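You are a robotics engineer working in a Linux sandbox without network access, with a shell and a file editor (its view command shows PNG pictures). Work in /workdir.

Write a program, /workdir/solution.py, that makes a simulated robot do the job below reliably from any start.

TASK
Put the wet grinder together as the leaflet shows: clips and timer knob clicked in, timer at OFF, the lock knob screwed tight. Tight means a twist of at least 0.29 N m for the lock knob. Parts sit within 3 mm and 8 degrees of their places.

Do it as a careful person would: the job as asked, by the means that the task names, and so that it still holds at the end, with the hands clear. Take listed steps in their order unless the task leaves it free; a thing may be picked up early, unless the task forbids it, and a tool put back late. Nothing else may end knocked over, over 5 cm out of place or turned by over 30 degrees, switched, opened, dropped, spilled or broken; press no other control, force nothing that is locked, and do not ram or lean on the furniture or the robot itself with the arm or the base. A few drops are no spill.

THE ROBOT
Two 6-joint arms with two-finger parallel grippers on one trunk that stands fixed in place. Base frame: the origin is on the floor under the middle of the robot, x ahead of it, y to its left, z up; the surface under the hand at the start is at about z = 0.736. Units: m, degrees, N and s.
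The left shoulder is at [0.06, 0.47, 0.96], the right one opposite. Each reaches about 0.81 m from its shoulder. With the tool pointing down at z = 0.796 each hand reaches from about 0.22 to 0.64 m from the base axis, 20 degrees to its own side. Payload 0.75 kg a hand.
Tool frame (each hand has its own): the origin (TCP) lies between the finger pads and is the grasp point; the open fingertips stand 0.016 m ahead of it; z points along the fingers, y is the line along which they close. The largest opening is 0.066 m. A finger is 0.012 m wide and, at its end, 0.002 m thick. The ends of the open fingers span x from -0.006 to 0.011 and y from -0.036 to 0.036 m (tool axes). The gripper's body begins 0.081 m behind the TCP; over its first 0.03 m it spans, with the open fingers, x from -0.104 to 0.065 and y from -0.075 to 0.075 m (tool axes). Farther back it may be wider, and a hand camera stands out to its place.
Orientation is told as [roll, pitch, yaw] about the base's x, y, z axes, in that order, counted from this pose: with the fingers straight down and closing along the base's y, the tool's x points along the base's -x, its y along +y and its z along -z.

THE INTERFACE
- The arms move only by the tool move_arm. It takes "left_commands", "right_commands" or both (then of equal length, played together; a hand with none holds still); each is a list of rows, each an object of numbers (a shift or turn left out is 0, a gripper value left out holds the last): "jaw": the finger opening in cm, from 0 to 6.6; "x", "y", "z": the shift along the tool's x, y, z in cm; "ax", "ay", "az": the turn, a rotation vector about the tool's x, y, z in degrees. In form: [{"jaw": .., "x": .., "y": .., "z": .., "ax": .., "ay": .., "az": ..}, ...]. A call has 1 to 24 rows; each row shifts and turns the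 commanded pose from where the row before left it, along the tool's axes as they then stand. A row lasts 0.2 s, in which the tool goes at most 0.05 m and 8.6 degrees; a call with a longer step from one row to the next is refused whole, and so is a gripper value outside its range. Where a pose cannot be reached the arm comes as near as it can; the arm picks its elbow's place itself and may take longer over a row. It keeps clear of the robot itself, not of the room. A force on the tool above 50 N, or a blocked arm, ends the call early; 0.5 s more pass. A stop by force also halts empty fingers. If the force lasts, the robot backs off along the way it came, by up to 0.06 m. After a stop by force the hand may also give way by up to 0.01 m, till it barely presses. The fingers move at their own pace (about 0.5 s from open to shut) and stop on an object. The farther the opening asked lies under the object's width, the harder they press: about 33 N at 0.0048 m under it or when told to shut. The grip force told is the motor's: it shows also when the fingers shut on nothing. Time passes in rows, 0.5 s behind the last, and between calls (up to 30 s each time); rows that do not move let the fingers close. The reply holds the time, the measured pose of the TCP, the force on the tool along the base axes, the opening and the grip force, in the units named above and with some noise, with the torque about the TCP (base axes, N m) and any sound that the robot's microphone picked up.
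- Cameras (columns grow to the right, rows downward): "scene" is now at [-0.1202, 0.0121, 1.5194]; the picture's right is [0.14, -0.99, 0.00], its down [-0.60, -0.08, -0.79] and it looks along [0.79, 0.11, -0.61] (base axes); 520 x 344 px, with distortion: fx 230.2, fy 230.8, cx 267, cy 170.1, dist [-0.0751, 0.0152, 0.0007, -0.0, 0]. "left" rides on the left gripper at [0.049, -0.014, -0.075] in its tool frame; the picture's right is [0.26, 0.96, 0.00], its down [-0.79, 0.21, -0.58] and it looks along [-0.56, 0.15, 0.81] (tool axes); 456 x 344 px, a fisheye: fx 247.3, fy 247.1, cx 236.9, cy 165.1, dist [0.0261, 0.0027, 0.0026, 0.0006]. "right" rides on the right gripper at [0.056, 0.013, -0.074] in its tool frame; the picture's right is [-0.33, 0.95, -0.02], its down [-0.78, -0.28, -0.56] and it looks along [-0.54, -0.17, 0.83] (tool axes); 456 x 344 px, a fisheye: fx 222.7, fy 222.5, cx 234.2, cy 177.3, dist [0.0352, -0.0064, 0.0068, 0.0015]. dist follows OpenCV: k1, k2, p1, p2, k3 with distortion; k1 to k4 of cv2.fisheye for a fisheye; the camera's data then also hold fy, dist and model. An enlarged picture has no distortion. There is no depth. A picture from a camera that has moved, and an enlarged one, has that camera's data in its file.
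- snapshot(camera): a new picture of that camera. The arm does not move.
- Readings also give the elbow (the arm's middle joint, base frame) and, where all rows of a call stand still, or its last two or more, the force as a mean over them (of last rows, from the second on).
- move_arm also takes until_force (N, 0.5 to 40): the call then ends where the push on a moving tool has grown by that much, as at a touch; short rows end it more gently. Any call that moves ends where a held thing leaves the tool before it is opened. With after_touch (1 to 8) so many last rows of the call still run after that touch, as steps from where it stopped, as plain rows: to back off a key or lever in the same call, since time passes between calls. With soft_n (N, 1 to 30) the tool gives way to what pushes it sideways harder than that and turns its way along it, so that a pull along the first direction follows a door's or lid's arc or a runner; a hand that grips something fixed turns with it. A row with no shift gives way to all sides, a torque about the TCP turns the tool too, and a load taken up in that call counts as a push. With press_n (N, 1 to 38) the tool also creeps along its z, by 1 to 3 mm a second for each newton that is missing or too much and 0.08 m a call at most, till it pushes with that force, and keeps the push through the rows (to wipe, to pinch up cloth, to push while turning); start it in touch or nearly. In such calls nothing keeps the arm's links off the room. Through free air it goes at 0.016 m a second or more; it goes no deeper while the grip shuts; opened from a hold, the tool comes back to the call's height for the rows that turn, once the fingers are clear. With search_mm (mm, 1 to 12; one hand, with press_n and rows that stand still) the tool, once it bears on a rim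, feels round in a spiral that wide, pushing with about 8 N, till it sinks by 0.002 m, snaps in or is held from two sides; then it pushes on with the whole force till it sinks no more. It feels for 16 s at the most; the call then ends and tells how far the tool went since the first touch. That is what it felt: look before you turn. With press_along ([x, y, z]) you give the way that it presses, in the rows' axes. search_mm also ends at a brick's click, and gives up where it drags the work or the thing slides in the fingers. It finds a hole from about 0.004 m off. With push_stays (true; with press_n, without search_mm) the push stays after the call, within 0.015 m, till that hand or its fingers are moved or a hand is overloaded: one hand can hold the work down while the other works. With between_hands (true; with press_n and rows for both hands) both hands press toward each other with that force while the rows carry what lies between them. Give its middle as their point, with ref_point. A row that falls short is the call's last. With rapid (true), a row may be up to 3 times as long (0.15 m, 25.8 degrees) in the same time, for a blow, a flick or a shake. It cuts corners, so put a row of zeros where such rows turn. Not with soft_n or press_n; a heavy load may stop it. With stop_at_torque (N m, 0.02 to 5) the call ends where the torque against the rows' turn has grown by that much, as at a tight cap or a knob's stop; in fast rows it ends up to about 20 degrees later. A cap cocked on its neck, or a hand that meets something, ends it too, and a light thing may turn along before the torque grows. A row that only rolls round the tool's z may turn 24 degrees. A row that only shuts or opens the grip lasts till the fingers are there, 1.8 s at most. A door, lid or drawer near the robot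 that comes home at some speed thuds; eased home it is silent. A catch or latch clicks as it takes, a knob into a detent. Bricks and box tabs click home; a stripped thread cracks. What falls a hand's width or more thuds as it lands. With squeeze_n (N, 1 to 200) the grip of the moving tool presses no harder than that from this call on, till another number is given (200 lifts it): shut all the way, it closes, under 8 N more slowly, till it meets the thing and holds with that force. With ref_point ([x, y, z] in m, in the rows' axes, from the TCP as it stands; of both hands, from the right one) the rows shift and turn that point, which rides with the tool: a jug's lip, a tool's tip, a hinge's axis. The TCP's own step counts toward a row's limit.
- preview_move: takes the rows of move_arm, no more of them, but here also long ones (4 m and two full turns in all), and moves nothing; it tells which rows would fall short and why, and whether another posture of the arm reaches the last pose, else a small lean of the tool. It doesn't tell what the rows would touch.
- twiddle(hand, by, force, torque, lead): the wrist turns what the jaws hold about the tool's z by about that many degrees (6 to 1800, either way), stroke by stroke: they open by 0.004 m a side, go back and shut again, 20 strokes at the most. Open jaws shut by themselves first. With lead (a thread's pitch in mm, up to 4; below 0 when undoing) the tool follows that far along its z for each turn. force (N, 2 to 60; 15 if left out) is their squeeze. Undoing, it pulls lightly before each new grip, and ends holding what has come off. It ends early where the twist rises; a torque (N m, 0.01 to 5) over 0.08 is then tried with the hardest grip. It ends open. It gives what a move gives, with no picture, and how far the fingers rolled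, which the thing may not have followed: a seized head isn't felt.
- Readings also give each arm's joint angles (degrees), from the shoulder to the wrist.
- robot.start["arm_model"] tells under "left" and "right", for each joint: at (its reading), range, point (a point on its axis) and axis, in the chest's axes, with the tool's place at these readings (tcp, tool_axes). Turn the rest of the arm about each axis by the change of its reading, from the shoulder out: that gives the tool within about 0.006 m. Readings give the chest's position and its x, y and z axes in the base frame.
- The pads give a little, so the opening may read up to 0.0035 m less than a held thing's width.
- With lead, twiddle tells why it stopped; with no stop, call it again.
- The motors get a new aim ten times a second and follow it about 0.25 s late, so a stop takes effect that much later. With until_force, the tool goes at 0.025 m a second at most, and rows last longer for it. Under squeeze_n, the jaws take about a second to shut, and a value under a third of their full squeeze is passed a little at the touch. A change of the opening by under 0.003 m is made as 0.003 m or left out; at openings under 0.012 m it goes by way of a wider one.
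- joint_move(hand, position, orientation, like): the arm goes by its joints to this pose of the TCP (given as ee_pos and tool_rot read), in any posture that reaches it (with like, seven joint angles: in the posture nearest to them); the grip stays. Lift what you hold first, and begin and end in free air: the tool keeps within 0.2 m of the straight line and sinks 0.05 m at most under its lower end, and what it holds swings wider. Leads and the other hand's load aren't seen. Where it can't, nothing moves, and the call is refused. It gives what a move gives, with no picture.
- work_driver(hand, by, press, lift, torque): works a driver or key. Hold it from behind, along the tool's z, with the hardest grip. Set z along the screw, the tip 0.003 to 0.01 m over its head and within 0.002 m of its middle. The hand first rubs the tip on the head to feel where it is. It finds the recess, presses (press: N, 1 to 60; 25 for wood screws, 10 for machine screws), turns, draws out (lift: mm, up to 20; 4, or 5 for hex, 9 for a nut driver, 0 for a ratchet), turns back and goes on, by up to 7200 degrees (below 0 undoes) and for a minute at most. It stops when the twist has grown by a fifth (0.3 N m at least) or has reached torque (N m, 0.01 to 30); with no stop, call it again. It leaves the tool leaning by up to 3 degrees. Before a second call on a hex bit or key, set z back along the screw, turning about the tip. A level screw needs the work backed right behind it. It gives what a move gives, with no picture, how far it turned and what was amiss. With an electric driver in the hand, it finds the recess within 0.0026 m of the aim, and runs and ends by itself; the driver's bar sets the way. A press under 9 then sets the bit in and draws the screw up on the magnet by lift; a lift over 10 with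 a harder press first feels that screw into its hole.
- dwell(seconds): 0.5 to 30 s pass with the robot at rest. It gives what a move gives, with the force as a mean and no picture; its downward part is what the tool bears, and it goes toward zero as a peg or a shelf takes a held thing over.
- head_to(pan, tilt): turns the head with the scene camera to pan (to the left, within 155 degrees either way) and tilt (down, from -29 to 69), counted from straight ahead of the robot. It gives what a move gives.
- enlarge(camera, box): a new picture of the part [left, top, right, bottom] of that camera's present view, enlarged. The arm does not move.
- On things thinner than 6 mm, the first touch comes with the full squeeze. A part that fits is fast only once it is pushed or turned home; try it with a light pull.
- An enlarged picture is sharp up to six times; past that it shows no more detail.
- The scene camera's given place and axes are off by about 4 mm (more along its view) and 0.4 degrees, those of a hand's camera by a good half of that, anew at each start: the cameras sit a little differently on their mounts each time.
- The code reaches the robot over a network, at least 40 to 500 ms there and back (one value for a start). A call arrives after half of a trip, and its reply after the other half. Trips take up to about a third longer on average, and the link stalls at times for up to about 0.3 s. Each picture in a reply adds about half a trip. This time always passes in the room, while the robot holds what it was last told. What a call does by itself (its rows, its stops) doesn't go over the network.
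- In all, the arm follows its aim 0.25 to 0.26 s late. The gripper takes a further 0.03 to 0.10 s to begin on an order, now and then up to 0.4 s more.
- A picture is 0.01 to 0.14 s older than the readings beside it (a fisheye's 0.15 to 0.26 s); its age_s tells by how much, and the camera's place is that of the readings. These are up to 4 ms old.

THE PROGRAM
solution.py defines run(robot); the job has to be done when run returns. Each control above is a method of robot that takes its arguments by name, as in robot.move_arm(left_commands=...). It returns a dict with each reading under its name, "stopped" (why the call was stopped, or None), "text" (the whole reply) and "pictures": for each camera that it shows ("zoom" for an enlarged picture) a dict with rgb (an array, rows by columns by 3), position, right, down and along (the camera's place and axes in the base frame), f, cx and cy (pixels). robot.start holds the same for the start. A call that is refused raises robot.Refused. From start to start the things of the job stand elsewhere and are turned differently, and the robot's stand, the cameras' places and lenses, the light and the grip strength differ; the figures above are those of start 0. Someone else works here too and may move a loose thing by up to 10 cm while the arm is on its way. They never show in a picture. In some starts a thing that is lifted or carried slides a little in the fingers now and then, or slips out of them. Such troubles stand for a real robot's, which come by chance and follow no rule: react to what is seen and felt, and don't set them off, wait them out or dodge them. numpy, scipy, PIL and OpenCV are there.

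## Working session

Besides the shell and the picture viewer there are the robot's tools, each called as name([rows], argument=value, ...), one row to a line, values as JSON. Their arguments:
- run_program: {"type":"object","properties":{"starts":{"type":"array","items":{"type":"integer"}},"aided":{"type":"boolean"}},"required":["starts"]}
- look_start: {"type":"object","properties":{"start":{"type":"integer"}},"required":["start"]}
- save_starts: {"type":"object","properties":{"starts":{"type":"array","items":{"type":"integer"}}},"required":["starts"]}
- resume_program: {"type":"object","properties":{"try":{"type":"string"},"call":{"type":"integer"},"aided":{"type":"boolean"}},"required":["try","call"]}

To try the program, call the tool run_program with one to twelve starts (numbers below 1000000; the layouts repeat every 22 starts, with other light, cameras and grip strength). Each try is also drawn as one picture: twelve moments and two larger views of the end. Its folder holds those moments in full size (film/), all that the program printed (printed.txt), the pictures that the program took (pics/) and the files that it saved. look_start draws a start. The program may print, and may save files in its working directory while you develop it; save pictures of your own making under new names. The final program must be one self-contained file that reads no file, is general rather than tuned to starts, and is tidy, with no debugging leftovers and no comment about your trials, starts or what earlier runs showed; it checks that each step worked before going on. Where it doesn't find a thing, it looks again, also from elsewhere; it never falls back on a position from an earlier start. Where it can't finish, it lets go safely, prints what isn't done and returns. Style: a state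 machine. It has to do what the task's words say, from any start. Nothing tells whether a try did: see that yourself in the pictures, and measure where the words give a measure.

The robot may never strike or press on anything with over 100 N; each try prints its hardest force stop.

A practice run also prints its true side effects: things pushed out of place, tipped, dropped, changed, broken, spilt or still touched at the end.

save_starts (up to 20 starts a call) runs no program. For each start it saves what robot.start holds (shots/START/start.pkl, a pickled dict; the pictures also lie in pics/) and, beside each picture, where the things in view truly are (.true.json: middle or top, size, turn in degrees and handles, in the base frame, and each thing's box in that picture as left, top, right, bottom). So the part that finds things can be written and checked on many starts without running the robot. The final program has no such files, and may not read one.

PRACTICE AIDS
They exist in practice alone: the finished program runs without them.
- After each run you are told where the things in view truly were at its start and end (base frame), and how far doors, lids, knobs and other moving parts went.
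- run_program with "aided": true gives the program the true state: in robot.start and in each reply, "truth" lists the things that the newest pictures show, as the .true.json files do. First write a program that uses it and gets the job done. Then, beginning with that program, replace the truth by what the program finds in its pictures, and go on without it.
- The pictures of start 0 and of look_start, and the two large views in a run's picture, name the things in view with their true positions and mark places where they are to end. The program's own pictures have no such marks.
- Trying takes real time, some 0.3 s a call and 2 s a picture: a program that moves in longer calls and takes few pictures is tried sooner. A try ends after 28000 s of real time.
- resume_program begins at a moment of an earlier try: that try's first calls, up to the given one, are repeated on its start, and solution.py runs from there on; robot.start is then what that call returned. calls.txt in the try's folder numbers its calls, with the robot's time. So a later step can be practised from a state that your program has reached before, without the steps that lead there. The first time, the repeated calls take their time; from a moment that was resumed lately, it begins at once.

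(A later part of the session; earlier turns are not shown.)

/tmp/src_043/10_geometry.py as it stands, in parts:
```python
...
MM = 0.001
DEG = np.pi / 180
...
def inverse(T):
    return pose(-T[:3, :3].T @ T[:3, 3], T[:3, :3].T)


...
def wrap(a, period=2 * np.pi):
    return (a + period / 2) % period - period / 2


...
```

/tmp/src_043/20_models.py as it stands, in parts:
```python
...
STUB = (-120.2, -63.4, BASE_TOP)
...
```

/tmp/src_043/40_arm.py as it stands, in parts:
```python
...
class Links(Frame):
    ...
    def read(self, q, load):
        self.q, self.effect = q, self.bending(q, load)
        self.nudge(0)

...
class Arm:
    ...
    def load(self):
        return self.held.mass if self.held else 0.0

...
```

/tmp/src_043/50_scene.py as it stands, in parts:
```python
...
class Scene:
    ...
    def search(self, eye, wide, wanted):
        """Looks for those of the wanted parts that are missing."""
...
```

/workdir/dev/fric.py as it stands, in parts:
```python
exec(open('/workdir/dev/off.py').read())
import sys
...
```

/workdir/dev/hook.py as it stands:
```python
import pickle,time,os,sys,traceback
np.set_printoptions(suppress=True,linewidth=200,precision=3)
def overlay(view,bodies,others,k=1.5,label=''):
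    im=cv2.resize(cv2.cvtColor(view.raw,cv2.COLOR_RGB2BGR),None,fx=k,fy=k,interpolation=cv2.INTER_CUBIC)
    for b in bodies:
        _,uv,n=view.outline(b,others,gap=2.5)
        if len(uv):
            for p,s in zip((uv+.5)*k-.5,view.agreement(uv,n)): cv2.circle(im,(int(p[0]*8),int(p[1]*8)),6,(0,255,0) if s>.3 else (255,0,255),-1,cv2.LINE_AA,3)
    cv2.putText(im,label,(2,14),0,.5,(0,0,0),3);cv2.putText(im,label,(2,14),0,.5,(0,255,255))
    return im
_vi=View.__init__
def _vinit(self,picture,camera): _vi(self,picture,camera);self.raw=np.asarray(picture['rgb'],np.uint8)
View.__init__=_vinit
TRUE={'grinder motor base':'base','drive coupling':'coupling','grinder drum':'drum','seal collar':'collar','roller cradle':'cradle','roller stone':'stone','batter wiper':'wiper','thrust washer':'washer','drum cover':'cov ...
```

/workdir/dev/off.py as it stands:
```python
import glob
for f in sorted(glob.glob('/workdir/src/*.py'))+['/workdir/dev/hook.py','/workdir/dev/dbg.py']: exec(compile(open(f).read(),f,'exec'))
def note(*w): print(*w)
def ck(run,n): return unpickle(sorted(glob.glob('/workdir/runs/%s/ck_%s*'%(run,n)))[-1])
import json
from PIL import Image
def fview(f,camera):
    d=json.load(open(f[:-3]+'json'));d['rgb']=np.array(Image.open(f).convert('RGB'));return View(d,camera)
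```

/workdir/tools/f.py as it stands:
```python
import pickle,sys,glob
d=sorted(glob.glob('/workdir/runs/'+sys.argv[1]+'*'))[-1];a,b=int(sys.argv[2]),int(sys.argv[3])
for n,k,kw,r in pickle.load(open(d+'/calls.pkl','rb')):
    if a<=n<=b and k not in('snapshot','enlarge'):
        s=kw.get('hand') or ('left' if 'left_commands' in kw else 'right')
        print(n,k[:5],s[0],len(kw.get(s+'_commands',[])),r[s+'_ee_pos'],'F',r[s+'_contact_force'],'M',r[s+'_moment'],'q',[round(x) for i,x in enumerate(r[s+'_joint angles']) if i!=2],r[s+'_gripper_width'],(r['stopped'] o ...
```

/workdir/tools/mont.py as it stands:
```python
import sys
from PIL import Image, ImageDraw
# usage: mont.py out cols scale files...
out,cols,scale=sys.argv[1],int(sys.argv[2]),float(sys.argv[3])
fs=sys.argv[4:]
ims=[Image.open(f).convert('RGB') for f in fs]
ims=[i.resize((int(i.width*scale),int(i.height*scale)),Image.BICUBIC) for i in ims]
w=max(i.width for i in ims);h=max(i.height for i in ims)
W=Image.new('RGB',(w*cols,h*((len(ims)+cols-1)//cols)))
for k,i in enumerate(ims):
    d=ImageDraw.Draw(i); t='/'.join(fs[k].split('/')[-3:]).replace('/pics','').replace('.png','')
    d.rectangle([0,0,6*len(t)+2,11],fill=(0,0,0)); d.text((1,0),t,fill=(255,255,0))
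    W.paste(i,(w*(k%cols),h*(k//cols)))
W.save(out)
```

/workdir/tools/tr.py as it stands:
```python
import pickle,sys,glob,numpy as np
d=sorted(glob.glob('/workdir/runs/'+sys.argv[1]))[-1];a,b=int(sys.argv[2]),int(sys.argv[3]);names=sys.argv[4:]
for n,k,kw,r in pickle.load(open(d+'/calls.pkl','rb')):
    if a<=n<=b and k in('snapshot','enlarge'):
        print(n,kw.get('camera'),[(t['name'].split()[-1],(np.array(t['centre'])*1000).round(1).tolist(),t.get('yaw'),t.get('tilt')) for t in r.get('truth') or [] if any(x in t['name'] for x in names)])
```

```bash
cd /workdir && awk '/== start_thread/{f=1} f' runs/043_start10/log.txt | awk '/SKIP/{print;exit} {print}' | grep -v "width" | cut -c1-160 | head -75; python tools/f.py 043_start10 436 447 | cut -c1-150;  python tools/mont.py /tmp/m.jpg 3 0.7 $(ls runs/043_start10/v4[3-7]*.jpg | head -9)
```

```text
375 742s == start_thread lock knob cpu 95
379 751s   look 12 base:0.90/9 crad:0.71/446 ston:0.37/182 lock:0.57/182  base[0.6, -1.4, -0.3] lock[1.2, -0.0, -1.0]
379 751s thread [1.2, 1.7, 5.7, 2.7, -5.7, -0.4]
379 751s == release lock knob cpu 96
383 756s   look 12 base:0.91/13 crad:0.68/362 lock:0.57/194  base[0.4, -1.1, -0.3] lock[1.5, -0.1, -1.3]
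383 756s   look 12 base:0.91/13 crad:0.67/363 lock:0.56/195  base[0.5, -1.1, -0.3] lock[0.7, 0.3, -0.3]
383 756s seated lock knob True [0.2, 0.6, 5.3, 0.1, 0.1, -0.4]
383 756s == choose lock knob cpu 98
383 756s == screw lock knob cpu 98
386 765s   look 12 base:0.69/11 crad:0.74/341 lock:0.60/193  base[0.7, -1.0, -0.3] lock[1.8, -0.4, -1.2]
386 765s   look 12 base:0.76/10 crad:0.74/340 lock:0.62/193  base[0.6, -1.0, -0.3] lock[1.9, 0.3, -0.9]
389 772s at grip [0.593, 0.441, -0.221]
394 785s   look 12 base:0.94/23 crad:0.69/441 ston:0.28/68 lock:0.58/194  base[1.0, -1.0, -0.3] lock[1.8, -0.3, -1.1]
394 785s screw -299.7 -0.23 0.165 18 4.4
396 797s at grip [1.0, -0.1, 0.4]
401 810s   look 12 base:0.93/22 crad:0.70/438 ston:0.29/68 lock:0.51/194  base[1.1, -0.9, -0.3] lock[1.8, -0.1, -1.1]
401 810s screw -299.7 -0.085 0.08 18 3.5
403 822s at grip [-0.2, -0.4, 1.5]
408 836s   look 12 base:0.94/24 crad:0.69/444 ston:0.27/71 lock:0.54/194  base[1.0, -1.0, -0.3] lock[1.7, -0.2, -1.0]
408 836s screw -299.8 -0.03 0.065 18 2.6
411 849s at grip [0.304, 0.136, 0.291]
416 863s   look 12 base:0.94/23 crad:0.71/434 ston:0.32/70 lock:0.57/195  base[1.0, -1.0, -0.3] lock[1.7, -0.2, -1.0]
416 863s screw -299.4 0.015 0.08 18 1.6
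418 874s at grip [0.4, 0.3, 2.3]
423 888s   look 12 base:0.94/23 crad:0.70/438 ston:0.36/71 lock:0.57/195  base[1.1, -0.9, -0.3] lock[1.8, -0.1, -1.2]
423 888s screw -299.5 -0.03 0.065 18 0.33
425 900s at grip [1.0, 0.5, 1.5]
430 914s   look 12 base:0.94/23 crad:0.71/436 ston:0.19/73 lock:0.53/195  base[1.1, -0.9, -0.3] lock[1.8, -0.1, -1.1]
430 914s screw -299.1 0.005 0.07 18 -0.534
434 929s at grip [0.3, -0.4, 2.5]
439 942s   look 12 base:0.94/22 crad:0.70/437 ston:0.36/68 lock:0.52/195  base[1.0, -0.9, -0.3] lock[1.6, -0.1, -1.4]
439 942s screw -298.2 0.31 0.07 23.4 -0.878
442 956s at grip [-0.2, -0.1, 1.4]
445 968s the right arm was stopped: stopped in row 19 (right hand): the held thing left t
447 970s   look 10 base:0.38/23 drum:0.09/269 crad:0.08/387 ston:0.17/24 ston:0.19/178 wipe:0.06/168 wipe:-0.04/151 wash:0.12/46 lock:0.25/196  base[3.9, 21.3, 
447 970s TROUBLE the lock knob is not on the shaft
447 970s == recover lock knob cpu 106
452 978s   look 10 base:0.30/143 drum:0.28/391 crad:-0.06/189 ston:-0.06/82 ston:-0.18/87 clip:-0.05/24 wipe:0.25/57 wipe:-0.18/49 wash:-0.30/26  base[5.2, 16.1
452 978s   look 10 base:0.90/145 crad:0.55/213 ston:0.31/97 wipe:-0.05/5  base[-0.3, -0.6, -0.1]
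452 978s == choose lock knob cpu 109
452 978s == screw lock knob cpu 109
455 989s   look 11 base:0.87/15 crad:0.79/416 ston:0.39/106 lock:0.47/192  base[-0.1, -0.6, -0.2] lock[-0.0, -0.5, -1.4]
455 989s   look 11 base:0.87/15 crad:0.78/420 ston:0.39/106 lock:0.54/196  base[-0.1, -0.6, -0.2] lock[-0.4, -0.2, -2.6]
457 994s at grip [1.1, 0.0, -0.1]
460 1007s the right arm was stopped: stopped in row 21 (right hand): the held thing left t
462 1009s   look 12 base:0.10/27 drum:0.09/269 crad:0.10/448 ston:0.15/80 ston:0.06/236 clip:0.13/31 clip:0.11/31 wipe:-0.05/101 wipe:-0.05/160 wash:-0.10/26 lo
462 1009s TROUBLE the lock knob is not on the shaft
462 1009s == recover lock knob cpu 112
467 1018s   look 9 base:0.25/145 drum:0.29/388 crad:-0.03/201 ston:-0.03/95 ston:-0.08/94 clip:-0.04/25 wipe:0.11/58 wash:-0.28/24  base[5.0, 16.9, -0.2]
467 1018s   look 9 base:0.89/147 crad:0.60/227 ston:0.31/97  base[-0.9, -0.7, -0.0]
467 1018s == choose lock knob cpu 114
467 1018s == screw lock knob cpu 114
470 1028s   look 11 base:0.88/20 crad:0.75/429 lock:0.55/192  base[-0.8, -0.7, -0.0] lock[0.0, -0.7, -1.3]
470 1028s   look 11 base:0.88/20 crad:0.75/431 lock:0.57/193  base[-0.8, -0.7, -0.0] lock[-0.1, -0.6, -1.6]
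472 1033s at grip [1.0, -0.4, 0.2]
475 1046s the right arm was stopped: stopped in row 19 (right hand): the held thing left t
477 1047s   look 11 base:0.25/42 drum:0.25/279 crad:-0.02/439 ston:0.01/236 clip:0.03/20 clip:0.05/28 wipe:0.05/170 wipe:-0.10/116 wash:0.26/27 lock:0.21/195 ti
477 1047s TROUBLE the lock knob is not on the shaft
477 1047s == recover lock knob cpu 117
482 1056s   look 9 base:0.89/146 crad:0.32/216 ston:0.14/97 clip:-0.04/27 clip:0.08/29 wipe:0.31/57  base[-0.1, 0.1, 0.1]
482 1056s == choose lock knob cpu 118
482 1056s == screw lock knob cpu 118
485 1065s   look 11 base:0.83/18 crad:0.73/426 lock:0.53/192 time:-0.04/49  base[0.0, 0.1, 0.1] lock[-0.1, 1.5, -1.4]
485 1065s   look 11 base:0.83/18 crad:0.73/429 lock:0.58/196 time:-0.04/49  base[0.0, 0.1, 0.1] lock[-0.7, 1.4, -2.9]
486 1070s at grip [-0.3, -1.4, 0.1]
491 1085s   look 11 base:0.96/38 crad:0.63/392 lock:0.14/195 time:-0.04/43  base[0.6, 1.4, 0.1] lock[0.4, 1.4, -1.5]
491 1085s TROUBLE the lock knob is not on the shaft
491 1085s == recover lock knob cpu 122
495 1093s   look 9 base:0.89/147 crad:0.59/232 ston:0.37/99  base[-0.4, 0.2, 0.2]
495 1093s == choose lock knob cpu 123
495 1093s == screw lock knob cpu 123
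498 1103s   look 11 base:0.88/16 crad:0.75/430 lock:0.51/192 time:-0.02/49  base[-0.3, 0.2, 0.2] lock[-0.9, 0.0, -1.0]
498 1103s   look 11 base:0.88/16 crad:0.74/433 lock:0.53/196 time:-0.02/49  base[-0.3, 0.2, 0.2] lock[-1.3, -0.1, -1.5]
499 1107s at grip [0.2, -0.9, -0.5]
502 1120s the right arm was stopped: stopped in row 20 (right hand): the held thing left t
436 move_ r 24 [0.389, -0.0604, 0.9852] F [6.5, 8.3, 8.0] M [-0.39, 0.17, 0.44] q [51, 37, 49, 0, 94, 9] 0.0402 
437 move_ r 21 [0.3856, -0.0654, 0.9837] F [20.8, 22.7, 3.4] M [-0.19, 0.21, 0.38] q [51, 34, 54, 0, 91, 149] 0.0402 
438 move_ r 1 [0.3839, -0.0658, 0.984] F [2.7, 2.3, -6.1] M [0.25, -0.24, 0.0] q [51, 34, 54, 0, 92, 150] 0.0542 
440 move_ r 24 [0.3879, -0.0593, 0.9822] F [1.2, 0.2, 3.8] M [0.17, -0.09, -0.05] q [52, 37, 50, -1, 94, -10] 0.0542 
441 move_ r 21 [0.3849, -0.0651, 0.9845] F [16.5, 20.4, 4.5] M [-0.15, 0.24, -0.03] q [51, 34, 54, 0, 91, -149] 0.0542 
442 move_ r 2 [0.383, -0.0644, 0.9845] F [10.2, 11.5, 5.4] M [-0.33, 0.13, -0.04] q [52, 34, 54, 0, 91, -150] 0.0542 
443 move_ r 1 [0.3829, -0.0643, 0.9845] F [13.1, 15.3, 9.3] M [-0.45, 0.28, -0.07] q [52, 34, 54, 0, 91, -150] 0.0396 
444 move_ r 24 [0.3888, -0.0607, 0.9841] F [7.6, 11.4, 8.9] M [-0.39, 0.17, 0.55] q [52, 37, 50, -1, 94, 9] 0.0398 
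445 move_ r 21 [0.3817, -0.0601, 0.9817] F [-4.1, -3.4, -2.7] M [0.11, -0.06, -0.04] q [52, 35, 54, 1, 91, 130] 0.0023 row 19 (right hand): the held t
446 move_ r 1 [0.3817, -0.0606, 0.982] F [1.8, 2.0, 1.4] M [-0.06, 0.15, 0.04] q [52, 35, 54, 1, 91, 130] 0.0538 
```

View /tmp/m.jpg

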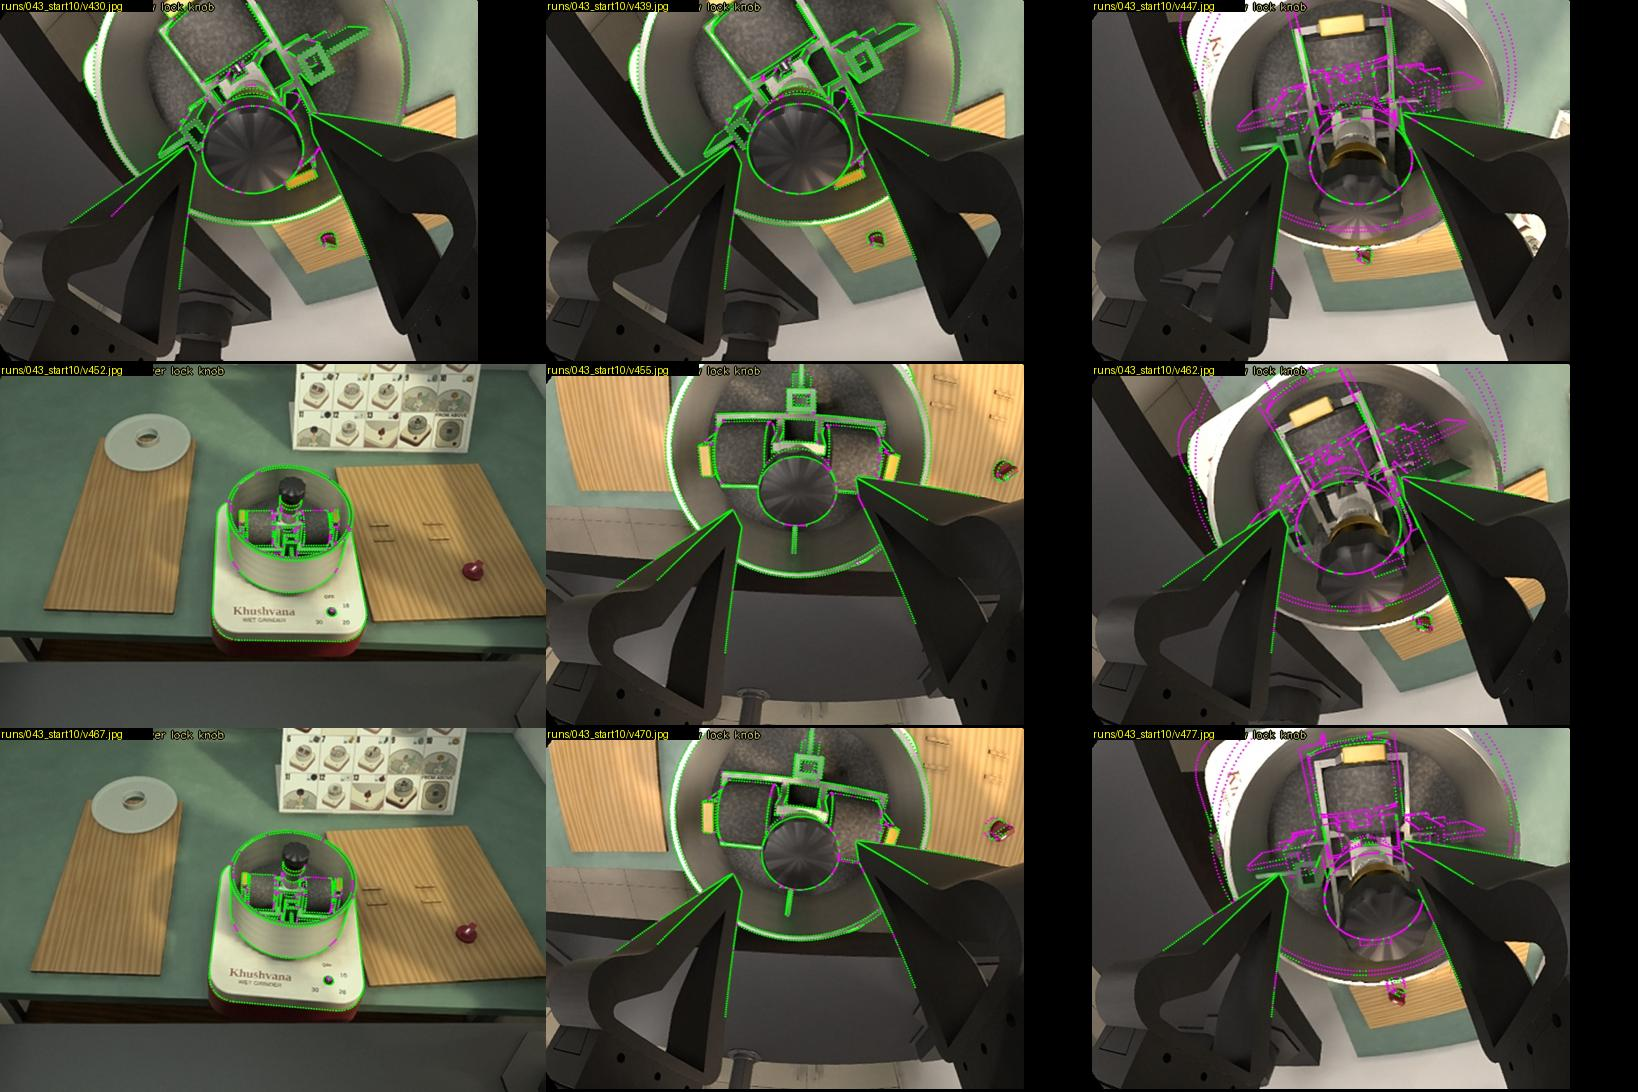

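```bash
cd /workdir && for d in runs/043*; do echo "$d $(grep -A3 '== screw' $d/log.txt | head -0) $(grep ' screw -' $d/log.txt | awk '{printf "(%d %s %s %d %s) ",$4,$5,$6,$7,$8}' | cut -c1-330)"; done; grep -l -i crack runs/0[34]*/log.txt; python tools/f.py 043_start11 588 604 | cut -c1-150
```

```text
runs/043_start1  (-124 -0.01 0.275 18 5.9) (-124 0.005 0.28 18 5.5) (-125 -0.01 0.275 18 4.8) (-125 0.005 0.28 18 4.4) (-125 -0.01 0.275 18 3.8) (-125 -0.015 0.27 18 3.5) (-125 -0.02 0.27 18 2.9) (-125 -0.03 0.27 18 2.6) (-126 -0.02 0.27 18 2.1) (-126 -0.09 0.27 18 1.8) (-125 -0.04 0.265 18 1.3) (-125 -0.065 0.26 18 0.9) (-125 -0.05 0.255 18 0.3
runs/043_start10  (-299 -0.23 0.165 18 4.4) (-299 -0.085 0.08 18 3.5) (-299 -0.03 0.065 18 2.6) (-299 0.015 0.08 18 1.6) (-299 -0.03 0.065 18 0.33) (-299 0.005 0.07 18 -0.534) (-298 0.31 0.07 23 -0.878) 
runs/043_start11  (-110 -0.09 0.235 18 4.8) (-109 0.035 0.27 18 4.3) (-109 -0.01 0.265 18 4.0) (-109 -0.075 0.26 18 3.7) (-109 0.04 0.265 18 3.2) (-109 -0.025 0.26 18 2.9) (-109 0.0 0.26 18 2.5) 
runs/043_start2  (-135 -0.01 0.275 18 6.4) (-135 -0.045 0.27 18 6.0) (-135 -0.07 0.25 18 5.5) (-135 -0.03 0.23 18 5.0) (-135 -0.05 0.225 18 4.7) (-135 0.005 0.23 18 4.3) (-135 -0.06 0.225 18 3.8) (-135 -0.045 0.22 18 3.4) (-136 -0.05 0.21 18 2.8) (-136 -0.02 0.2 18 2.5) (-135 0.0 0.2 18 2.0) (-135 0.0 0.2 18 1.6) (-135 -0.04 0.2 18 1.1) (-135 -0
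runs/043_start22  (-135 -0.03 0.265 24 6.1) (-135 0.025 0.28 24 5.5) (-135 -0.02 0.27 24 5.1) (-135 0.05 0.28 24 4.7) (-135 -0.04 0.27 24 4.4) (-135 0.08 0.28 24 3.7) (-135 0.05 0.285 24 3.3) (-135 0.005 0.29 24 2.9) (-135 -0.11 0.285 24 2.3) (-135 -0.005 0.28 24 1.8) (-135 0.0 0.28 24 1.4) (-136 0.03 0.28 24 1.0) (-136 0.03 0.285 24 0.5) (-135 0
runs/043_start3  (-145 -0.07 0.245 18 4.8) (-145 -0.005 0.24 18 4.2) (-145 0.0 0.24 18 3.7) (-145 -0.05 0.24 18 3.4) (-145 -0.02 0.23 18 2.9) (-144 0.02 0.24 18 2.6) (-145 -0.03 0.23 18 2.1) (-145 -0.01 0.22 18 1.6) (-144 0.01 0.225 18 1.2) (-145 -0.025 0.22 18 0.747) (-145 -0.03 0.22 18 0.462) (-145 0.01 0.22 18 0.095) (-146 0.02 0.225 18 -0.42
runs/043_start4  (-140 0.07 0.315 18 6.3) (-140 -0.035 0.28 18 5.7) (-139 0.01 0.285 18 5.2) (-140 -0.025 0.28 18 4.7) (-140 -0.01 0.28 18 4.4) (-139 -0.02 0.28 18 3.9) (-140 -0.08 0.275 18 3.6) (-140 -0.045 0.27 18 3.0) (-140 0.0 0.27 18 2.4) (-140 -0.04 0.27 18 1.9) (-140 0.02 0.27 18 1.3) (-140 0.01 0.27 18 0.804) (-140 -0.01 0.27 18 0.466) (
runs/043_start6  (-129 -0.11 0.225 18 6.1) (-130 -0.005 0.22 18 5.5) (-130 -0.05 0.195 18 5.0) (-129 0.035 0.22 18 4.7) (-129 -0.01 0.215 18 4.2) (-129 -0.015 0.21 18 3.8) (-130 0.0 0.21 18 3.4) (-130 0.0 0.21 18 2.8) (-130 0.01 0.21 18 2.5) (-130 0.0 0.21 18 2.1) (-130 0.0 0.21 18 1.5) (-130 0.01 0.21 18 1.2) (-130 0.01 0.21 18 0.756) (-129 0.0
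runs/043_start7  (-130 -0.08 0.24 18 7.2) (-130 -0.08 0.2 18 6.8) (-129 0.01 0.205 18 6.4) (-130 0.025 0.21 18 6.0) (-130 -0.02 0.205 18 5.5) (-129 0.005 0.21 18 5.2) (-130 -0.02 0.205 18 4.7) (-129 0.065 0.21 18 4.3) (-130 -0.01 0.205 18 3.9) (-129 -0.005 0.2 18 3.4) (-130 0.04 0.205 18 3.0) (-130 0.045 0.21 18 2.6) (-130 0.01 0.21 18 2.1) (-12
runs/043_start8  (-300 -0.25 0.155 18 4.5) (-299 -0.105 0.05 18 3.6) (-299 0.01 0.055 18 2.4) (-300 0.045 0.06 18 1.5) (-299 0.0 0.06 18 0.349) (-297 0.49 0.06 23 -0.622) 
588 move_ l 1 [0.4598, 0.0094, 0.9854] F [-10.4, 17.6, -0.6] M [0.08, 0.16, 0.06] q [59, 43, 46, -32, 75, 68] 0.0388 
589 move_ l 18 [0.4684, 0.0159, 0.9857] F [-24.4, 18.4, -1.7] M [0.01, -0.5, 0.24] q [38, 46, 40, 32, 80, -67] 0.0388 
590 move_ l 1 [0.4679, 0.0155, 0.9861] F [10.7, -8.0, 5.1] M [0.3, 0.19, -0.15] q [38, 46, 40, 32, 80, -67] 0.0527 
592 move_ l 18 [0.4595, 0.0104, 0.9843] F [-13.8, 24.7, -5.9] M [-0.33, -0.03, -0.2] q [58, 42, 48, -31, 74, 68] 0.0527 
593 move_ l 2 [0.4592, 0.0102, 0.9834] F [-14.4, 24.6, -5.9] M [-0.23, -0.25, -0.19] q [59, 42, 47, -32, 75, 68] 0.0527 
594 move_ l 2 [0.4592, 0.01, 0.9834] F [-14.8, 24.8, -6.1] M [-0.16, -0.26, -0.14] q [59, 42, 47, -32, 75, 68] 0.0527 
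595 move_ l 1 [0.4591, 0.0091, 0.9832] F [-2.2, 1.8, 1.3] M [0.36, 0.2, 0.19] q [59, 43, 46, -31, 75, 68] 0.0386 
596 move_ l 18 [0.4687, 0.0169, 0.9834] F [-24.5, 17.9, -1.0] M [-0.1, -0.48, 0.26] q [38, 46, 40, 32, 80, -67] 0.0386 
597 move_ l 1 [0.4683, 0.0164, 0.9839] F [11.6, -9.3, 6.1] M [0.33, 0.17, -0.19] q [38, 46, 40, 32, 80, -67] 0.0525 
599 move_ l 18 [0.459, 0.0092, 0.9816] F [-13.3, 25.8, -5.0] M [-0.28, -0.01, -0.13] q [59, 43, 47, -32, 75, 68] 0.0525 
600 move_ l 2 [0.4601, 0.0075, 0.985] F [-9.6, 13.2, -7.4] M [0.08, -0.07, 0.04] q [59, 43, 46, -32, 75, 69] 0.0525 
601 move_ l 2 [0.4587, 0.0107, 0.98] F [-3.2, 4.8, -8.0] M [-0.26, -0.1, -0.2] q [59, 43, 47, -32, 75, 68] 0.0525 
602 move_ l 1 [0.4589, 0.0102, 0.982] F [16.5, -28.7, 4.4] M [0.28, 0.11, 0.16] q [59, 42, 47, -32, 75, 69] 0.0597 
603 move_ l 17 [0.463, 0.0829, 0.9958] F [-14.8, 21.5, -1.4] M [0.27, 0.27, 0.15] q [52, 33, 59, -26, 77, 60] 0.0604 row 5 (left hand): the force on t
604 move_ l 1 [0.4629, 0.0805, 0.9954] F [-16.0, 23.9, -4.2] M [-0.19, -0.04, -0.08] q [53, 33, 58, -26, 77, 60] 0.066 
```

```bash
cd /workdir && awk '/== choose stone/{f=1} f' runs/043_start11/log.txt | awk '/SKIP/{print;exit} {print}' | grep -v "width\|press \|look\|at grip\|== choose\|== pick\|== carry\|== release\|== tick\|== insert\|== align"  | cut -c1-130 | head -90; python tools/tr.py 043_start11 230 383 clip | tail -22 | cut -c1-200
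```

```text
127 227s plan stone right 5.8 31.1 False 0.0
136 254s align [1.5, -2.4, -53.7, -0.9, 1.1, -0.1] [1.1, -0.1, 1.7, 0.1, -0.0, 0.3]
138 256s align [-1.8, 0.2, -5.2, -0.3, 0.2, 0.1] [1.0, -0.1, 1.8, 0.1, -0.1, 0.4]
141 262s insert 0 [-1.1, 0.6, -7.9] [3.2, 3.7, 4.7]
142 263s insert 0 [0.073, 0.288, -0.679] [24.8, 27.6, -1.4]
146 267s seated stone True [-0.371, -0.455, -0.035, -0.0, 0.066, -0.054]
146 267s plan stone right 7.2 18.4 False -60.0
146 267s == turn_cradle stone cpu 39
146 267s stroke right -60.0 -60.0 30.0
154 284s turned -62.7
154 284s plan stone right 6.9 18.4 False 0.0
165 309s align [-0.3, -1.1, -56.1, -1.7, 1.4, 0.4] [0.05, -0.028, 0.17, -0.05, 0.249, -0.034]
167 312s align [0.1, -0.3, -7.4, -0.1, 0.2, -0.3] [0.038, -0.028, 0.068, -0.059, 0.101, -0.086]
169 316s insert 0 [1.5, 1.3, 10.0] [13.1, 13.7, 19.6]
171 320s insert 1 [2.6, 0.5, 9.7] [-1.0, -2.6, 14.1]
173 324s insert 2 [2.0, 0.7, 9.6] [17.3, 18.2, 13.1]
174 325s TROUBLE the stone does not go into its place
174 325s == recover stone cpu 47
176 325s align [-1.6, -0.0, -1.8, -0.5, 0.4, -0.2] [0.033, -0.044, 0.071, -0.078, -0.178, 0.06]
179 332s insert 0 [-1.1, -0.2, -4.5] [3.1, 4.7, 5.4]
180 334s insert 0 [0.9, 1.5, 1.8] [10.8, 14.4, 2.3]
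184 338s seated stone True [-0.257, -0.179, -0.003, -0.0, 0.061, 0.211]
184 338s plan clip right 10.0 0.072 True 0.0
190 352s == set_aside clip cpu 54
198 365s plan clip left 5.7 58.2 False 60.0
198 365s == turn_cradle clip cpu 56
198 365s stroke right 60.0 60.0 30.2
208 381s turned -1.3
208 381s plan clip left 5.1 58.2 False 0.0
220 405s == put_back clip cpu 60
220 405s == set_aside clip cpu 60
229 420s plan clip left 4.7 58.4 False 0.0
238 434s == put_back clip cpu 63
238 434s == set_aside clip cpu 64
247 450s plan clip left 5.3 58.4 False 0.0
256 464s align [-1.0, -1.5, -29.5, -2.7, -0.0, -0.2] [-0.6, -0.2, 1.0, 0.1, -0.4, 0.2]
259 467s == put_back clip cpu 68
259 467s == set_aside clip cpu 68
268 485s plan clip left 20.4 10.3 True 0.0
274 499s == set_aside clip cpu 73
283 512s plan clip left 4.4 58.2 False 0.0
292 527s == put_back clip cpu 76
292 527s == set_aside clip cpu 76
301 543s plan clip left 5.3 58.6 False 0.0
307 551s == put_back clip cpu 78
307 551s == set_aside clip cpu 78
315 560s plan clip left 5.4 58.4 False 0.0
324 574s == put_back clip cpu 81
324 574s == set_aside clip cpu 81
333 589s plan clip left 5.1 58.4 False 0.0
343 605s == put_back clip cpu 84
343 605s == set_aside clip cpu 85
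352 624s plan clip left 16.5 10.4 True 0.0
357 636s == set_aside clip cpu 90
365 648s plan clip left 4.5 58.2 False 0.0
374 664s == put_back clip cpu 94
374 664s == set_aside clip cpu 94
383 680s == finish clip cpu 96
383 680s SKIP clip
317 left [('clip', [450.0, -187.0, 759.0], 95.0, 90), ('clip', [359.0, -86.0, 831.0], 6.0, 90)]
323 left [('clip', [450.0, -187.0, 759.0], 95.0, 90), ('clip', [490.0, -56.0, 947.0], 108.0, 1)]
324 left [('clip', [450.0, -187.0, 759.0], 95.0, 90), ('clip', [490.0, -56.0, 947.0], 108.0, 1)]
327 left [('clip', [450.0, -187.0, 759.0], 95.0, 90), ('clip', [358.0, -86.0, 850.0], -170.0, 90)]
328 left [('clip', [450.0, -187.0, 759.0], 95.0, 90), ('clip', [358.0, -86.0, 850.0], -170.0, 90)]
333 left [('clip', [450.0, -187.0, 759.0], 95.0, 90), ('clip', [359.0, -85.0, 831.0], 6.0, 90)]
335 left [('clip', [450.0, -187.0, 759.0], 95.0, 90), ('clip', [359.0, -85.0, 831.0], 6.0, 90)]
342 left [('clip', [450.0, -187.0, 759.0], 95.0, 90), ('clip', [492.0, -57.0, 947.0], 108.0, 4)]
343 left [('clip', [450.0, -187.0, 759.0], 95.0, 90), ('clip', [492.0, -57.0, 947.0], 108.0, 4)]
346 left [('clip', [450.0, -187.0, 759.0], 95.0, 90), ('clip', [501.0, 131.0, 847.0], -35.0, 90)]
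347 left [('clip', [450.0, -187.0, 759.0], 95.0, 90), ('clip', [501.0, 131.0, 847.0], -35.0, 90)]
352 left [('clip', [450.0, -187.0, 759.0], 95.0, 90), ('clip', [502.0, 130.0, 831.0], -120.0, 90)]
354 left [('clip', [450.0, -187.0, 759.0], 95.0, 90), ('clip', [502.0, 130.0, 831.0], -120.0, 90)]
359 left [('clip', [450.0, -187.0, 759.0], 95.0, 90), ('clip', [342.0, -31.0, 851.0], -46.0, 89)]
360 left [('clip', [450.0, -187.0, 759.0], 95.0, 90), ('clip', [342.0, -31.0, 851.0], -46.0, 89)]
365 left [('clip', [450.0, -187.0, 759.0], 95.0, 90), ('clip', [340.0, -33.0, 831.0], 5.0, 90)]
367 left [('clip', [450.0, -187.0, 759.0], 95.0, 90), ('clip', [340.0, -33.0, 831.0], 5.0, 90)]
373 left [('clip', [450.0, -187.0, 759.0], 95.0, 90), ('clip', [488.0, -56.0, 945.0], 108.0, 1)]
374 left [('clip', [450.0, -187.0, 759.0], 95.0, 90), ('clip', [488.0, -56.0, 945.0], 108.0, 1)]
377 left [('clip', [450.0, -187.0, 759.0], 95.0, 90), ('clip', [364.0, -112.0, 845.0], 168.0, 94)]
378 left [('clip', [450.0, -187.0, 759.0], 95.0, 90), ('clip', [364.0, -112.0, 845.0], 168.0, 94)]
383 left [('clip', [450.0, -187.0, 759.0], 95.0, 90), ('clip', [367.0, -114.0, 831.0], -14.0, 90)]
```

```bash
cd /workdir && awk '/== choose sleeve/{f=1} f' runs/043_start8/log.txt | awk '/== choose washer/{print;exit} {print}' | grep -v "width\|press \|== choose\|== pick\|== carry\|== release\|== tick\|== insert\|== align"  | cut -c1-150 | head -40;  awk '/== choose timer/{f=1} f' runs/043_start8/log.txt | grep -v "width\|== choose\|== pick\|== carry\|== release\|== tick\|== insert\|== align"  | cut -c1-150 | head -34; awk '/== choose timer/{f=1} f' runs/043_start3/log.txt | grep  "insert [0-9]\|TROU\|plan\|align \[\|seated"  | cut -c1-150 | head -20
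```

```text
402 796s == find sleeve cpu 142
405 802s   look 8 base:0.81/173 crad:0.60/166 ston:0.36/75  base[-2.0, 2.4, 0.2]
410 808s   look 8 base:0.75/170 crad:0.52/129 ston:0.28/43 wipe:0.38/47  base[-1.9, 2.4, 0.2]
412 808s == turn_cradle sleeve cpu 146
412 808s stroke left -56.3 -56.3 0.702
414 814s   look 11 base:0.46/71 crad:0.69/671 slee:0.09/22  base[-2.0, 2.4, 0.3] slee[254.4, -445.8, -8.7]
415 817s at grip [-0.25, 0.595, -0.239]
420 823s   look 9 base:0.51/101 crad:0.68/686 ston:0.30/123 slee:0.01/28  base[-1.7, 1.9, 0.3] slee[254.5, -445.8, -8.7]
420 823s turned -0.667
420 823s == examine sleeve cpu 150
422 831s TROUBLE no good hold brings the sleeve to its place
422 831s == recover sleeve cpu 150
426 834s   look 8 base:0.82/173 crad:0.59/215 ston:0.38/99  base[-2.2, 2.2, 0.3]
426 834s == examine sleeve cpu 153
426 834s TROUBLE no good hold brings the sleeve to its place
426 834s == recover sleeve cpu 153
430 841s   look 8 base:0.84/173 crad:0.59/215 ston:0.35/99  base[-2.1, 2.1, 0.3]
430 841s == examine sleeve cpu 155
430 841s TROUBLE no good hold brings the sleeve to its place
430 841s == recover sleeve cpu 155
434 848s   look 8 base:0.84/173 crad:0.59/214 ston:0.34/99  base[-2.2, 2.1, 0.3]
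434 848s == examine sleeve cpu 158
434 848s TROUBLE no good hold brings the sleeve to its place
434 848s == recover sleeve cpu 158
438 854s   look 8 base:0.84/173 crad:0.59/214 ston:0.35/98  base[-2.2, 2.1, 0.3]
438 854s == examine sleeve cpu 161
438 854s TROUBLE no good hold brings the sleeve to its place
438 854s == recover sleeve cpu 161
442 860s   look 8 base:0.83/172 crad:0.60/214 ston:0.34/97  base[-2.2, 2.2, 0.4]
442 860s == finish sleeve cpu 162
442 860s SKIP sleeve
598 1214s plan timer knob right 0.257 9.8 False 0.0
602 1225s   look 3 base:0.86/24 time:0.74/192  base[-1.8, 1.8, 0.6] time[-0.6, 2.4, 0.2]
603 1227s at grip [-1.1, -0.6, -1.5]
608 1236s   look 4 base:0.88/130 time:0.68/170  base[-1.9, 2.3, 0.5] time[-0.5, 1.7, 0.3]
608 1236s align [0.7, 2.4, -2.3, -0.7, -0.9, 0.6] [-0.077, 0.135, 0.33, -0.153, 0.514, 0.777]
612 1242s insert 0 [0.4, 1.2, 5.8] [4.0, 14.7, 18.7]
614 1246s insert 1 [4.5, -0.9, 6.6] [-5.6, -22.4, 10.8]
616 1249s insert 2 [1.3, 0.9, 5.5] [3.9, 16.0, 18.7]
617 1250s TROUBLE the timer knob does not go into its place
617 1250s == recover timer knob cpu 212
618 1250s   look 4 base:0.65/134 drum:0.23/85 cove:0.33/235  base[-2.0, 2.2, 0.5]
618 1250s   look 4 base:0.64/134 drum:0.24/87 cove:0.33/233  base[-2.1, 2.3, 0.6]
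618 1250s   look 4 base:0.64/134 drum:0.24/87 cove:0.33/233  base[-2.1, 2.3, 0.6]
619 1250s   look 4 base:0.88/127 clip:-0.06/58 time:0.67/170  base[-1.9, 2.3, 0.5] time[-0.5, 1.9, 0.8]
619 1250s align [0.792, -0.216, -0.785, -0.132, -0.802, 0.288] [-0.2, 0.1, 0.3, -0.1, 1.1, 1.1]
623 1258s insert 0 [0.3, 1.2, 5.8] [-0.6, 3.3, 14.8]
625 1262s insert 1 [4.2, 1.6, 6.2] [-4.2, -16.0, 12.4]
627 1265s insert 2 [1.4, 0.9, 5.6] [-0.9, -1.9, 15.0]
628 1266s TROUBLE the timer knob does not go into its place
628 1266s == recover timer knob cpu 214
629 1266s   look 4 base:0.67/136 drum:0.24/88 cove:0.34/234  base[-1.9, 2.3, 0.5]
629 1266s   look 4 base:0.67/136 drum:0.23/87 cove:0.34/234  base[-2.0, 2.3, 0.5]
629 1266s   look 4 base:0.67/136 drum:0.23/87 cove:0.34/234  base[-2.0, 2.3, 0.5]
630 1266s   look 4 base:0.86/133 clip:-0.11/60 time:0.64/170  base[-1.8, 2.3, 0.5] time[-0.5, 1.8, 0.2]
630 1266s align [-0.8, 0.9, -2.2, -0.3, -0.3, 0.2] [-0.1, 0.1, 0.3, -0.1, 1.6, 1.2]
632 1272s insert 0 [1.2, 0.2, 6.6] [2.9, 12.7, 20.8]
634 1275s insert 1 [2.3, -0.3, 7.0] [4.1, 6.9, 17.4]
636 1279s insert 2 [4.0, 0.6, 6.9] [4.9, 14.4, 19.3]
637 1280s TROUBLE the timer knob does not go into its place
637 1280s == recover timer knob cpu 217
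638 1280s   look 4 base:0.69/135 drum:0.23/93 cove:0.35/236  base[-1.8, 2.2, 0.5]
638 1280s   look 4 base:0.69/135 drum:0.23/93 cove:0.35/236  base[-1.8, 2.2, 0.5]
638 1280s   look 4 base:0.69/135 drum:0.23/93 cove:0.35/236  base[-1.8, 2.2, 0.5]
639 1280s   look 4 base:0.86/129 clip:-0.10/53 time:0.68/170  base[-1.4, 2.7, 0.5] time[-0.9, 1.9, 0.6]
728 1563s plan timer knob right 0.27 15.1 False 0.0
738 1585s align [4.4, -3.5, -2.2, 0.0, 0.4, -0.3] [0.719, 0.068, 0.628, -0.107, -0.652, -0.578]
740 1588s align [0.7, -1.5, -1.2, -0.2, -0.6, -0.4] [0.7, 0.0, 0.9, -0.2, -0.2, -0.7]
744 1594s insert 0 [-1.3, -1.6, 6.8] [-1.6, 3.8, 20.7]
746 1598s insert 1 [1.6, -0.4, 7.1] [-0.5, -2.1, 15.5]
748 1602s insert 2 [-0.0, 0.5, 5.7] [0.5, 6.3, 17.3]
749 1603s TROUBLE the timer knob does not go into its place
751 1603s align [-1.7, 1.0, -3.4, -0.4, -0.3, -0.1] [0.7, 0.0, 1.2, -0.3, 0.2, -0.7]
755 1612s insert 0 [-0.4, -1.3, 8.2] [-2.4, 2.3, 22.7]
757 1616s insert 1 [0.1, 0.2, 1.8] [-1.8, -3.7, 10.0]
765 1626s seated timer knob True [-0.791, 0.14, -0.509, 0.212, 0.154, 0.239]
```

```bash
cd /workdir && cat > /tmp/a.py <<'E'
exec(open('dev/off.py').read())
for run in sorted(glob.glob('runs/04[23]*')):
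    out=[]
    L=open(run+'/log.txt').read()
    if 'plan timer' not in L: continue
    n0=int(re.search(r'(\d+) \d+s plan timer',L)[1])
    for f in sorted(glob.glob(run+'/w*.pkl')):
        n=int(f[-7:-4])
        if n<n0: continue
        w=pickle.load(open(f,'rb'))
        if w['state'] not in('align','release') or not w['truth']: continue
        t={TRUE.get(x['name']):x for x in w['truth']};B={b[1]:b[2] for b in w['bodies']}
        if 'timer knob' not in t or 'base' not in t: continue
        R=B['base'][:3,:3];s=w['scale']
        true=R.T@(np.array(t['timer knob']['centre'])-t['base']['centre'])/s/MM+[-21.5,0,0]-[STUB[0],STUB[1],0]
        est=(inverse(B['base'])@B['timer knob'])[:3,3]/s/MM-STUB
        dy=[v for k,v in t['timer knob'].items() if 'turn' in k or 'yaw' in k][:1],[v for k,v in t['base'].items() if 'turn' in k or 'yaw' in k][:1]
        out.append('%s%d T%s E%s y%.0f'%(w['state'][0],n,true[:2].round(1),est[:2].round(1),wrap(np.radians(np.ravel(dy[0])[-1]-np.ravel(dy[1])[-1]))/DEG))
    ins=re.findall(r'insert (\d \[.*?\])',L[L.index('plan timer'):])[:3]
    print(run[5:],'%.3f'%s,*out[:2],out[-1],[i.replace(',','') for i in ins])
print(t['base'])
E
python /tmp/a.py | cut -c1-260
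```

```text
042_start0 1.005 r625 T[ 150.5 -239. ] E[ 152.4 -241.7] y-116 a636 T[-4.1 -1.7] E[-2.9 -2.8] y0 r649 T[-1.1  1.2] E[-0.1 -0.3] y1 ['0 [0.085 0.049 0.887]']Traceback (most recent call last):
  File "/tmp/a.py", line 20, in <module>
    print(run[5:],'%.3f'%s,*out[:2],out[-1],[i.replace(',','') for i in ins])
                                    ~~~^^^^
IndexError: list index out of range
```

```bash
cd /workdir && sed -i "s/    print(run\[5:\],'%.3f'%s,\*out\[:2\],out\[-1\]/    if out: print(run[5:],'%.3f'%s,*[o for o in out if o[0]=='a'][:2],out[-1]/" /tmp/a.py; python /tmp/a.py | cut -c1-260
```

```text
042_start0 1.005 a636 T[-4.1 -1.7] E[-2.9 -2.8] y0 r649 T[-1.1  1.2] E[-0.1 -0.3] y1 ['0 [0.085 0.049 0.887]']
042_start5 0.967 a865 T[ 3.2 -0.9] E[ 2.5 -0.5] y0 r880 T[-0.1 -0.5] E[ 0.  -0.3] y0 ['0 [0.248 -0.708 -0.481]']
042_start6 0.984 a522 T[-1.5  2.1] E[-0.3  1.8] y1 r533 T[-1.1  0.2] E[-0.1  0.1] y2 ['0 [-0.166 -0.104 0.009]']
042_start7 0.963 a767 T[1.5 2.2] E[0.9 3.7] y-1 a769 T[ 0.7 -2. ] E[-0.  2.] y0 r781 T[-0.4 -0.9] E[-0.9  2.1] y1 ['0 [0.4 -2.2 -1.2]']
042_start9 1.024 a557 T[-0.5 -1.5] E[-0.2 -1.4] y1 r568 T[-0.8 -0.5] E[-0.4 -0.3] y0 ['0 [0.214 -0.218 -0.638]']
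043_start1 1.008 a577 T[ 2.1 -2.8] E[ 1.6 -0.1] y-1 r589 T[-0.6 -1.4] E[-0.6 -0.2] y-1 ['0 [0.8 -1.0 0.7]']
043_start10 1.021 a545 T[-2.5 -2.5] E[-1.4 -1.9] y1 r556 T[-1.  -0.2] E[-1.3  0.6] y1 ['0 [-0.313 0.163 -0.438]']
043_start11 0.994 a859 T[-25.   32.2] E[-1.3  1.4] y23 a860 T[-24.9  31.9] E[-0.8  1.1] y23 r872 T[ 53.  156.3] E[-1.5 -1.1] y-23 ['0 [-1.2 -1.5 -6.7]']
043_start2 0.964 a509 T[-2.   0.4] E[-1.7  0.3] y0 r517 T[-0.9 -0.1] E[-0.1 -0.4] y0 ['0 [-0.4 0.3 1.2]']
043_start22 1.006 a600 T[-0.8  0.7] E[-0.2 -0.3] y-1 r614 T[-0.7  0.6] E[ 0.2 -0.2] y0 ['0 [0.129 0.537 0.163]']
043_start3 0.984 a738 T[-5.   3.5] E[-4.7  2.9] y1 a740 T[-1.6  2. ] E[-1.2  1.5] y0 r765 T[-0.3  0.9] E[-0.8  0.2] y0 ['0 [-1.3 -1.6 6.8]', '1 [1.6 -0.4 7.1]', '2 [-0.0 0.5 5.7]']
043_start4 1.014 a554 T[-0.7 -0.5] E[-1.  -0.9] y0 r564 T[ 0.1 -0.3] E[ 0.2 -0.4] y1 ['0 [0.76 -0.119 -0.461]']
043_start6 0.984 a514 T[-2.2 -0.2] E[-2.3  0.5] y1 r527 T[ 0.  -0.8] E[-0.6  0.2] y2 ['0 [-0.269 0.573 -0.108]']
043_start7 0.963 a564 T[0.8 2.4] E[0.6 3.4] y-2 a566 T[-2.1 -2.9] E[-2.3 -1.2] y-1 r578 T[-0.1 -0.7] E[-0.6  0.5] y0 ['0 [0.3 -0.5 1.1]']
043_start8 1.006 a608 T[-2.1 -1.8] E[-0.9 -2.1] y1 a619 T[-2.5  0.3] E[-1.2  0.1] y1 a665 T[-2.7  1.3] E[-0.7  0.9] y1 ['0 [0.4 1.2 5.8]', '1 [4.5 -0.9 6.6]', '2 [1.3 0.9 5.5]']
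{'name': 'grinder motor base', 'centre': [0.384, 0.095, 0.855], 'size': [0.243, 0.276, 0.218], 'yaw': -99.0, 'tilt': 0, 'foot_top_z': [0.746, 0.964]}
```

```bash
cd /workdir && for d in runs/04[23]*; do awk -v d=${d#runs/} '/== /{p=$5} /insert [12] /{print d,p,$1,$4,$5,$6,$7}' $d/log.txt; done | awk '{k=$1" "$2; a[k]=a[k]" |"$3":"$4" "$5$6$7} END{for(k in a) print k,a[k]}' | sort -k2,2 | cut -c1-230
```

```text
042_start7 clip  |283:1 [0.7,-0.5,4.2] |285:2 [0.4,-0.5,4.4]
042_start0 cover  |602:1 [1.7,-1.9,4.6] |604:2 [2.7,-2.9,4.6]
043_start11 cover  |741:1 [5.2,-5.4,17.8] |743:2 [5.8,-5.7,17.3] |772:1 [4.4,6.3,29.0] |774:2 [4.9,6.5,28.8]
042_start6 cradle  |127:1 [0.9,0.4,6.9] |129:2 [1.0,0.8,6.7]
043_start11 cradle  |122:1 [-1.4,-0.1,-1.8]
042_start11 drum  |97:1 [3.0,-3.0,9.1]
042_start2 drum  |90:1 [0.7,-2.1,10.3]
043_start2 drum  |89:1 [1.4,-5.4,33.8] |91:2 [2.1,-5.0,33.7]
043_start3 drum  |142:1 [2.7,0.3,3.9]
042_start4 stone  |148:1 [1.5,0.7,25.7] |154:1 [1.7,0.6,25.5] |160:1 [1.6,-0.6,25.5]
042_start5 stone  |369:1 [0.5,0.3,4.4]
042_start9 stone  |238:1 [-1.1,0.0,-2.9]
043_start11 stone  |171:1 [2.6,0.5,9.7] |173:2 [2.0,0.7,9.6]
043_start22 stone  |250:1 [-0.6,1.0,-5.3]
043_start7 stone  |168:1 [2.3,1.3,6.2] |170:2 [1.7,1.2,5.7]
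043_start3 timer  |746:1 [1.6,-0.4,7.1] |748:2 [-0.0,0.5,5.7] |757:1 [0.1,0.2,1.8]
043_start8 timer  |614:1 [4.5,-0.9,6.6] |616:2 [1.3,0.9,5.5] |625:1 [4.2,1.6,6.2] |627:2 [1.4,0.9,5.6] |634:1 [2.3,-0.3,7.0] |636:2 [4.0,0.6,6.9] |645:1 [1.6,1.7,6.1] |647:2 [0.5,0.9,5.7] |668:1 [4.3,-0.5,6.4] |670:2 [5.2,-0.5,6.7
042_start5 wiper  |594:1 [7.2,0.3,21.2] |596:2 [5.8,-0.0,20.9] |605:1 [4.2,2.2,21.3] |607:2 [5.3,2.2,20.9]
042_start6 wiper  |305:1 [2.7,1.9,22.1] |307:2 [6.6,-0.6,21.5]
042_start9 wiper  |355:1 [1.2,1.8,11.0] |357:2 [0.1,0.5,3.4]
043_start4 wiper  |355:1 [-0.5,-0.2,-3.9]
```

```bash
cd /workdir && awk '$1>=583' runs/043_start22/log.txt | cut -c1-170 | grep -v "== " ; python tools/mont.py /tmp/m.jpg 3 0.75 runs/043_start22/v{590,600,614}.jpg 2>/dev/null || ls runs/043_start22/v[56]*.jpg | tail -5; ls runs/043_start22/film
```

```text
585 1330s insert 0 [-0.3, 2.7, -8.4] [1.3, -3.6, 5.6]
586 1331s insert 0 [-0.5, 0.4, -1.1] [1.7, -1.1, 7.6]
590 1336s   look 4 cove:0.64/359 time:0.21/18  cove[-1.1, 4.3, 1.0]
590 1336s seated cover True [-1.0, 0.1, 0.1, -0.1, -0.2, -0.4]
590 1336s plan timer knob right 0.353 15.3 False 0.0
594 1348s   look 1 time:0.67/182  time[4.2, 3.4, -0.1]
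596 1351s at grip [0.4, 0.4, 1.0]
597 1353s width 10.5 10.7
600 1360s   look 4 base:0.94/155 time:0.61/160  base[0.2, 3.9, 0.7] time[1.4, 3.0, 1.2]
600 1360s align [-1.3, 0.1, -3.3, 0.4, -2.7, -0.1] [0.2, -0.0, 0.1, -0.2, -2.3, -0.4]
602 1365s insert 0 [0.129, 0.537, 0.163] [3.4, 7.4, 14.6]
603 1366s press 14 [0.12, 0.15, 0.066] [3.4, 9.0, 11.8]
604 1367s press 21 [0.126, 0.025, 0.251] [2.7, 4.1, 13.8]
605 1369s press 27 [0.222, 0.019, 0.141] [1.0, 2.0, 17.7]
606 1370s press 32 [0.329, -0.084, 0.239] [1.4, 5.7, 22.2]
607 1372s press 37 [0.325, -0.397, 0.123] [-2.6, -5.7, 23.0]
608 1373s press 42 [0.328, -0.371, -0.068] [1.3, 2.4, 28.4]
609 1374s SOUND ['heard: snap']
609 1374s press 46 [1.1, -0.1, -1.1] [-6.4, -14.8, 41.0]
614 1381s   look 4 base:0.95/116 time:0.71/174  base[-0.1, 4.2, 0.6] time[0.8, 3.4, 1.0]
614 1381s seated timer knob True [0.167, -0.204, -0.13, -0.32, 0.233, 0.018]
00_0s.png
01_48s.png
02_86s.png
03_147s.png
04_206s.png
05_329s.png
06_456s.png
07_672s.png
08_787s.png
09_970s.png
10_1144s.png
11_1391s.png
```

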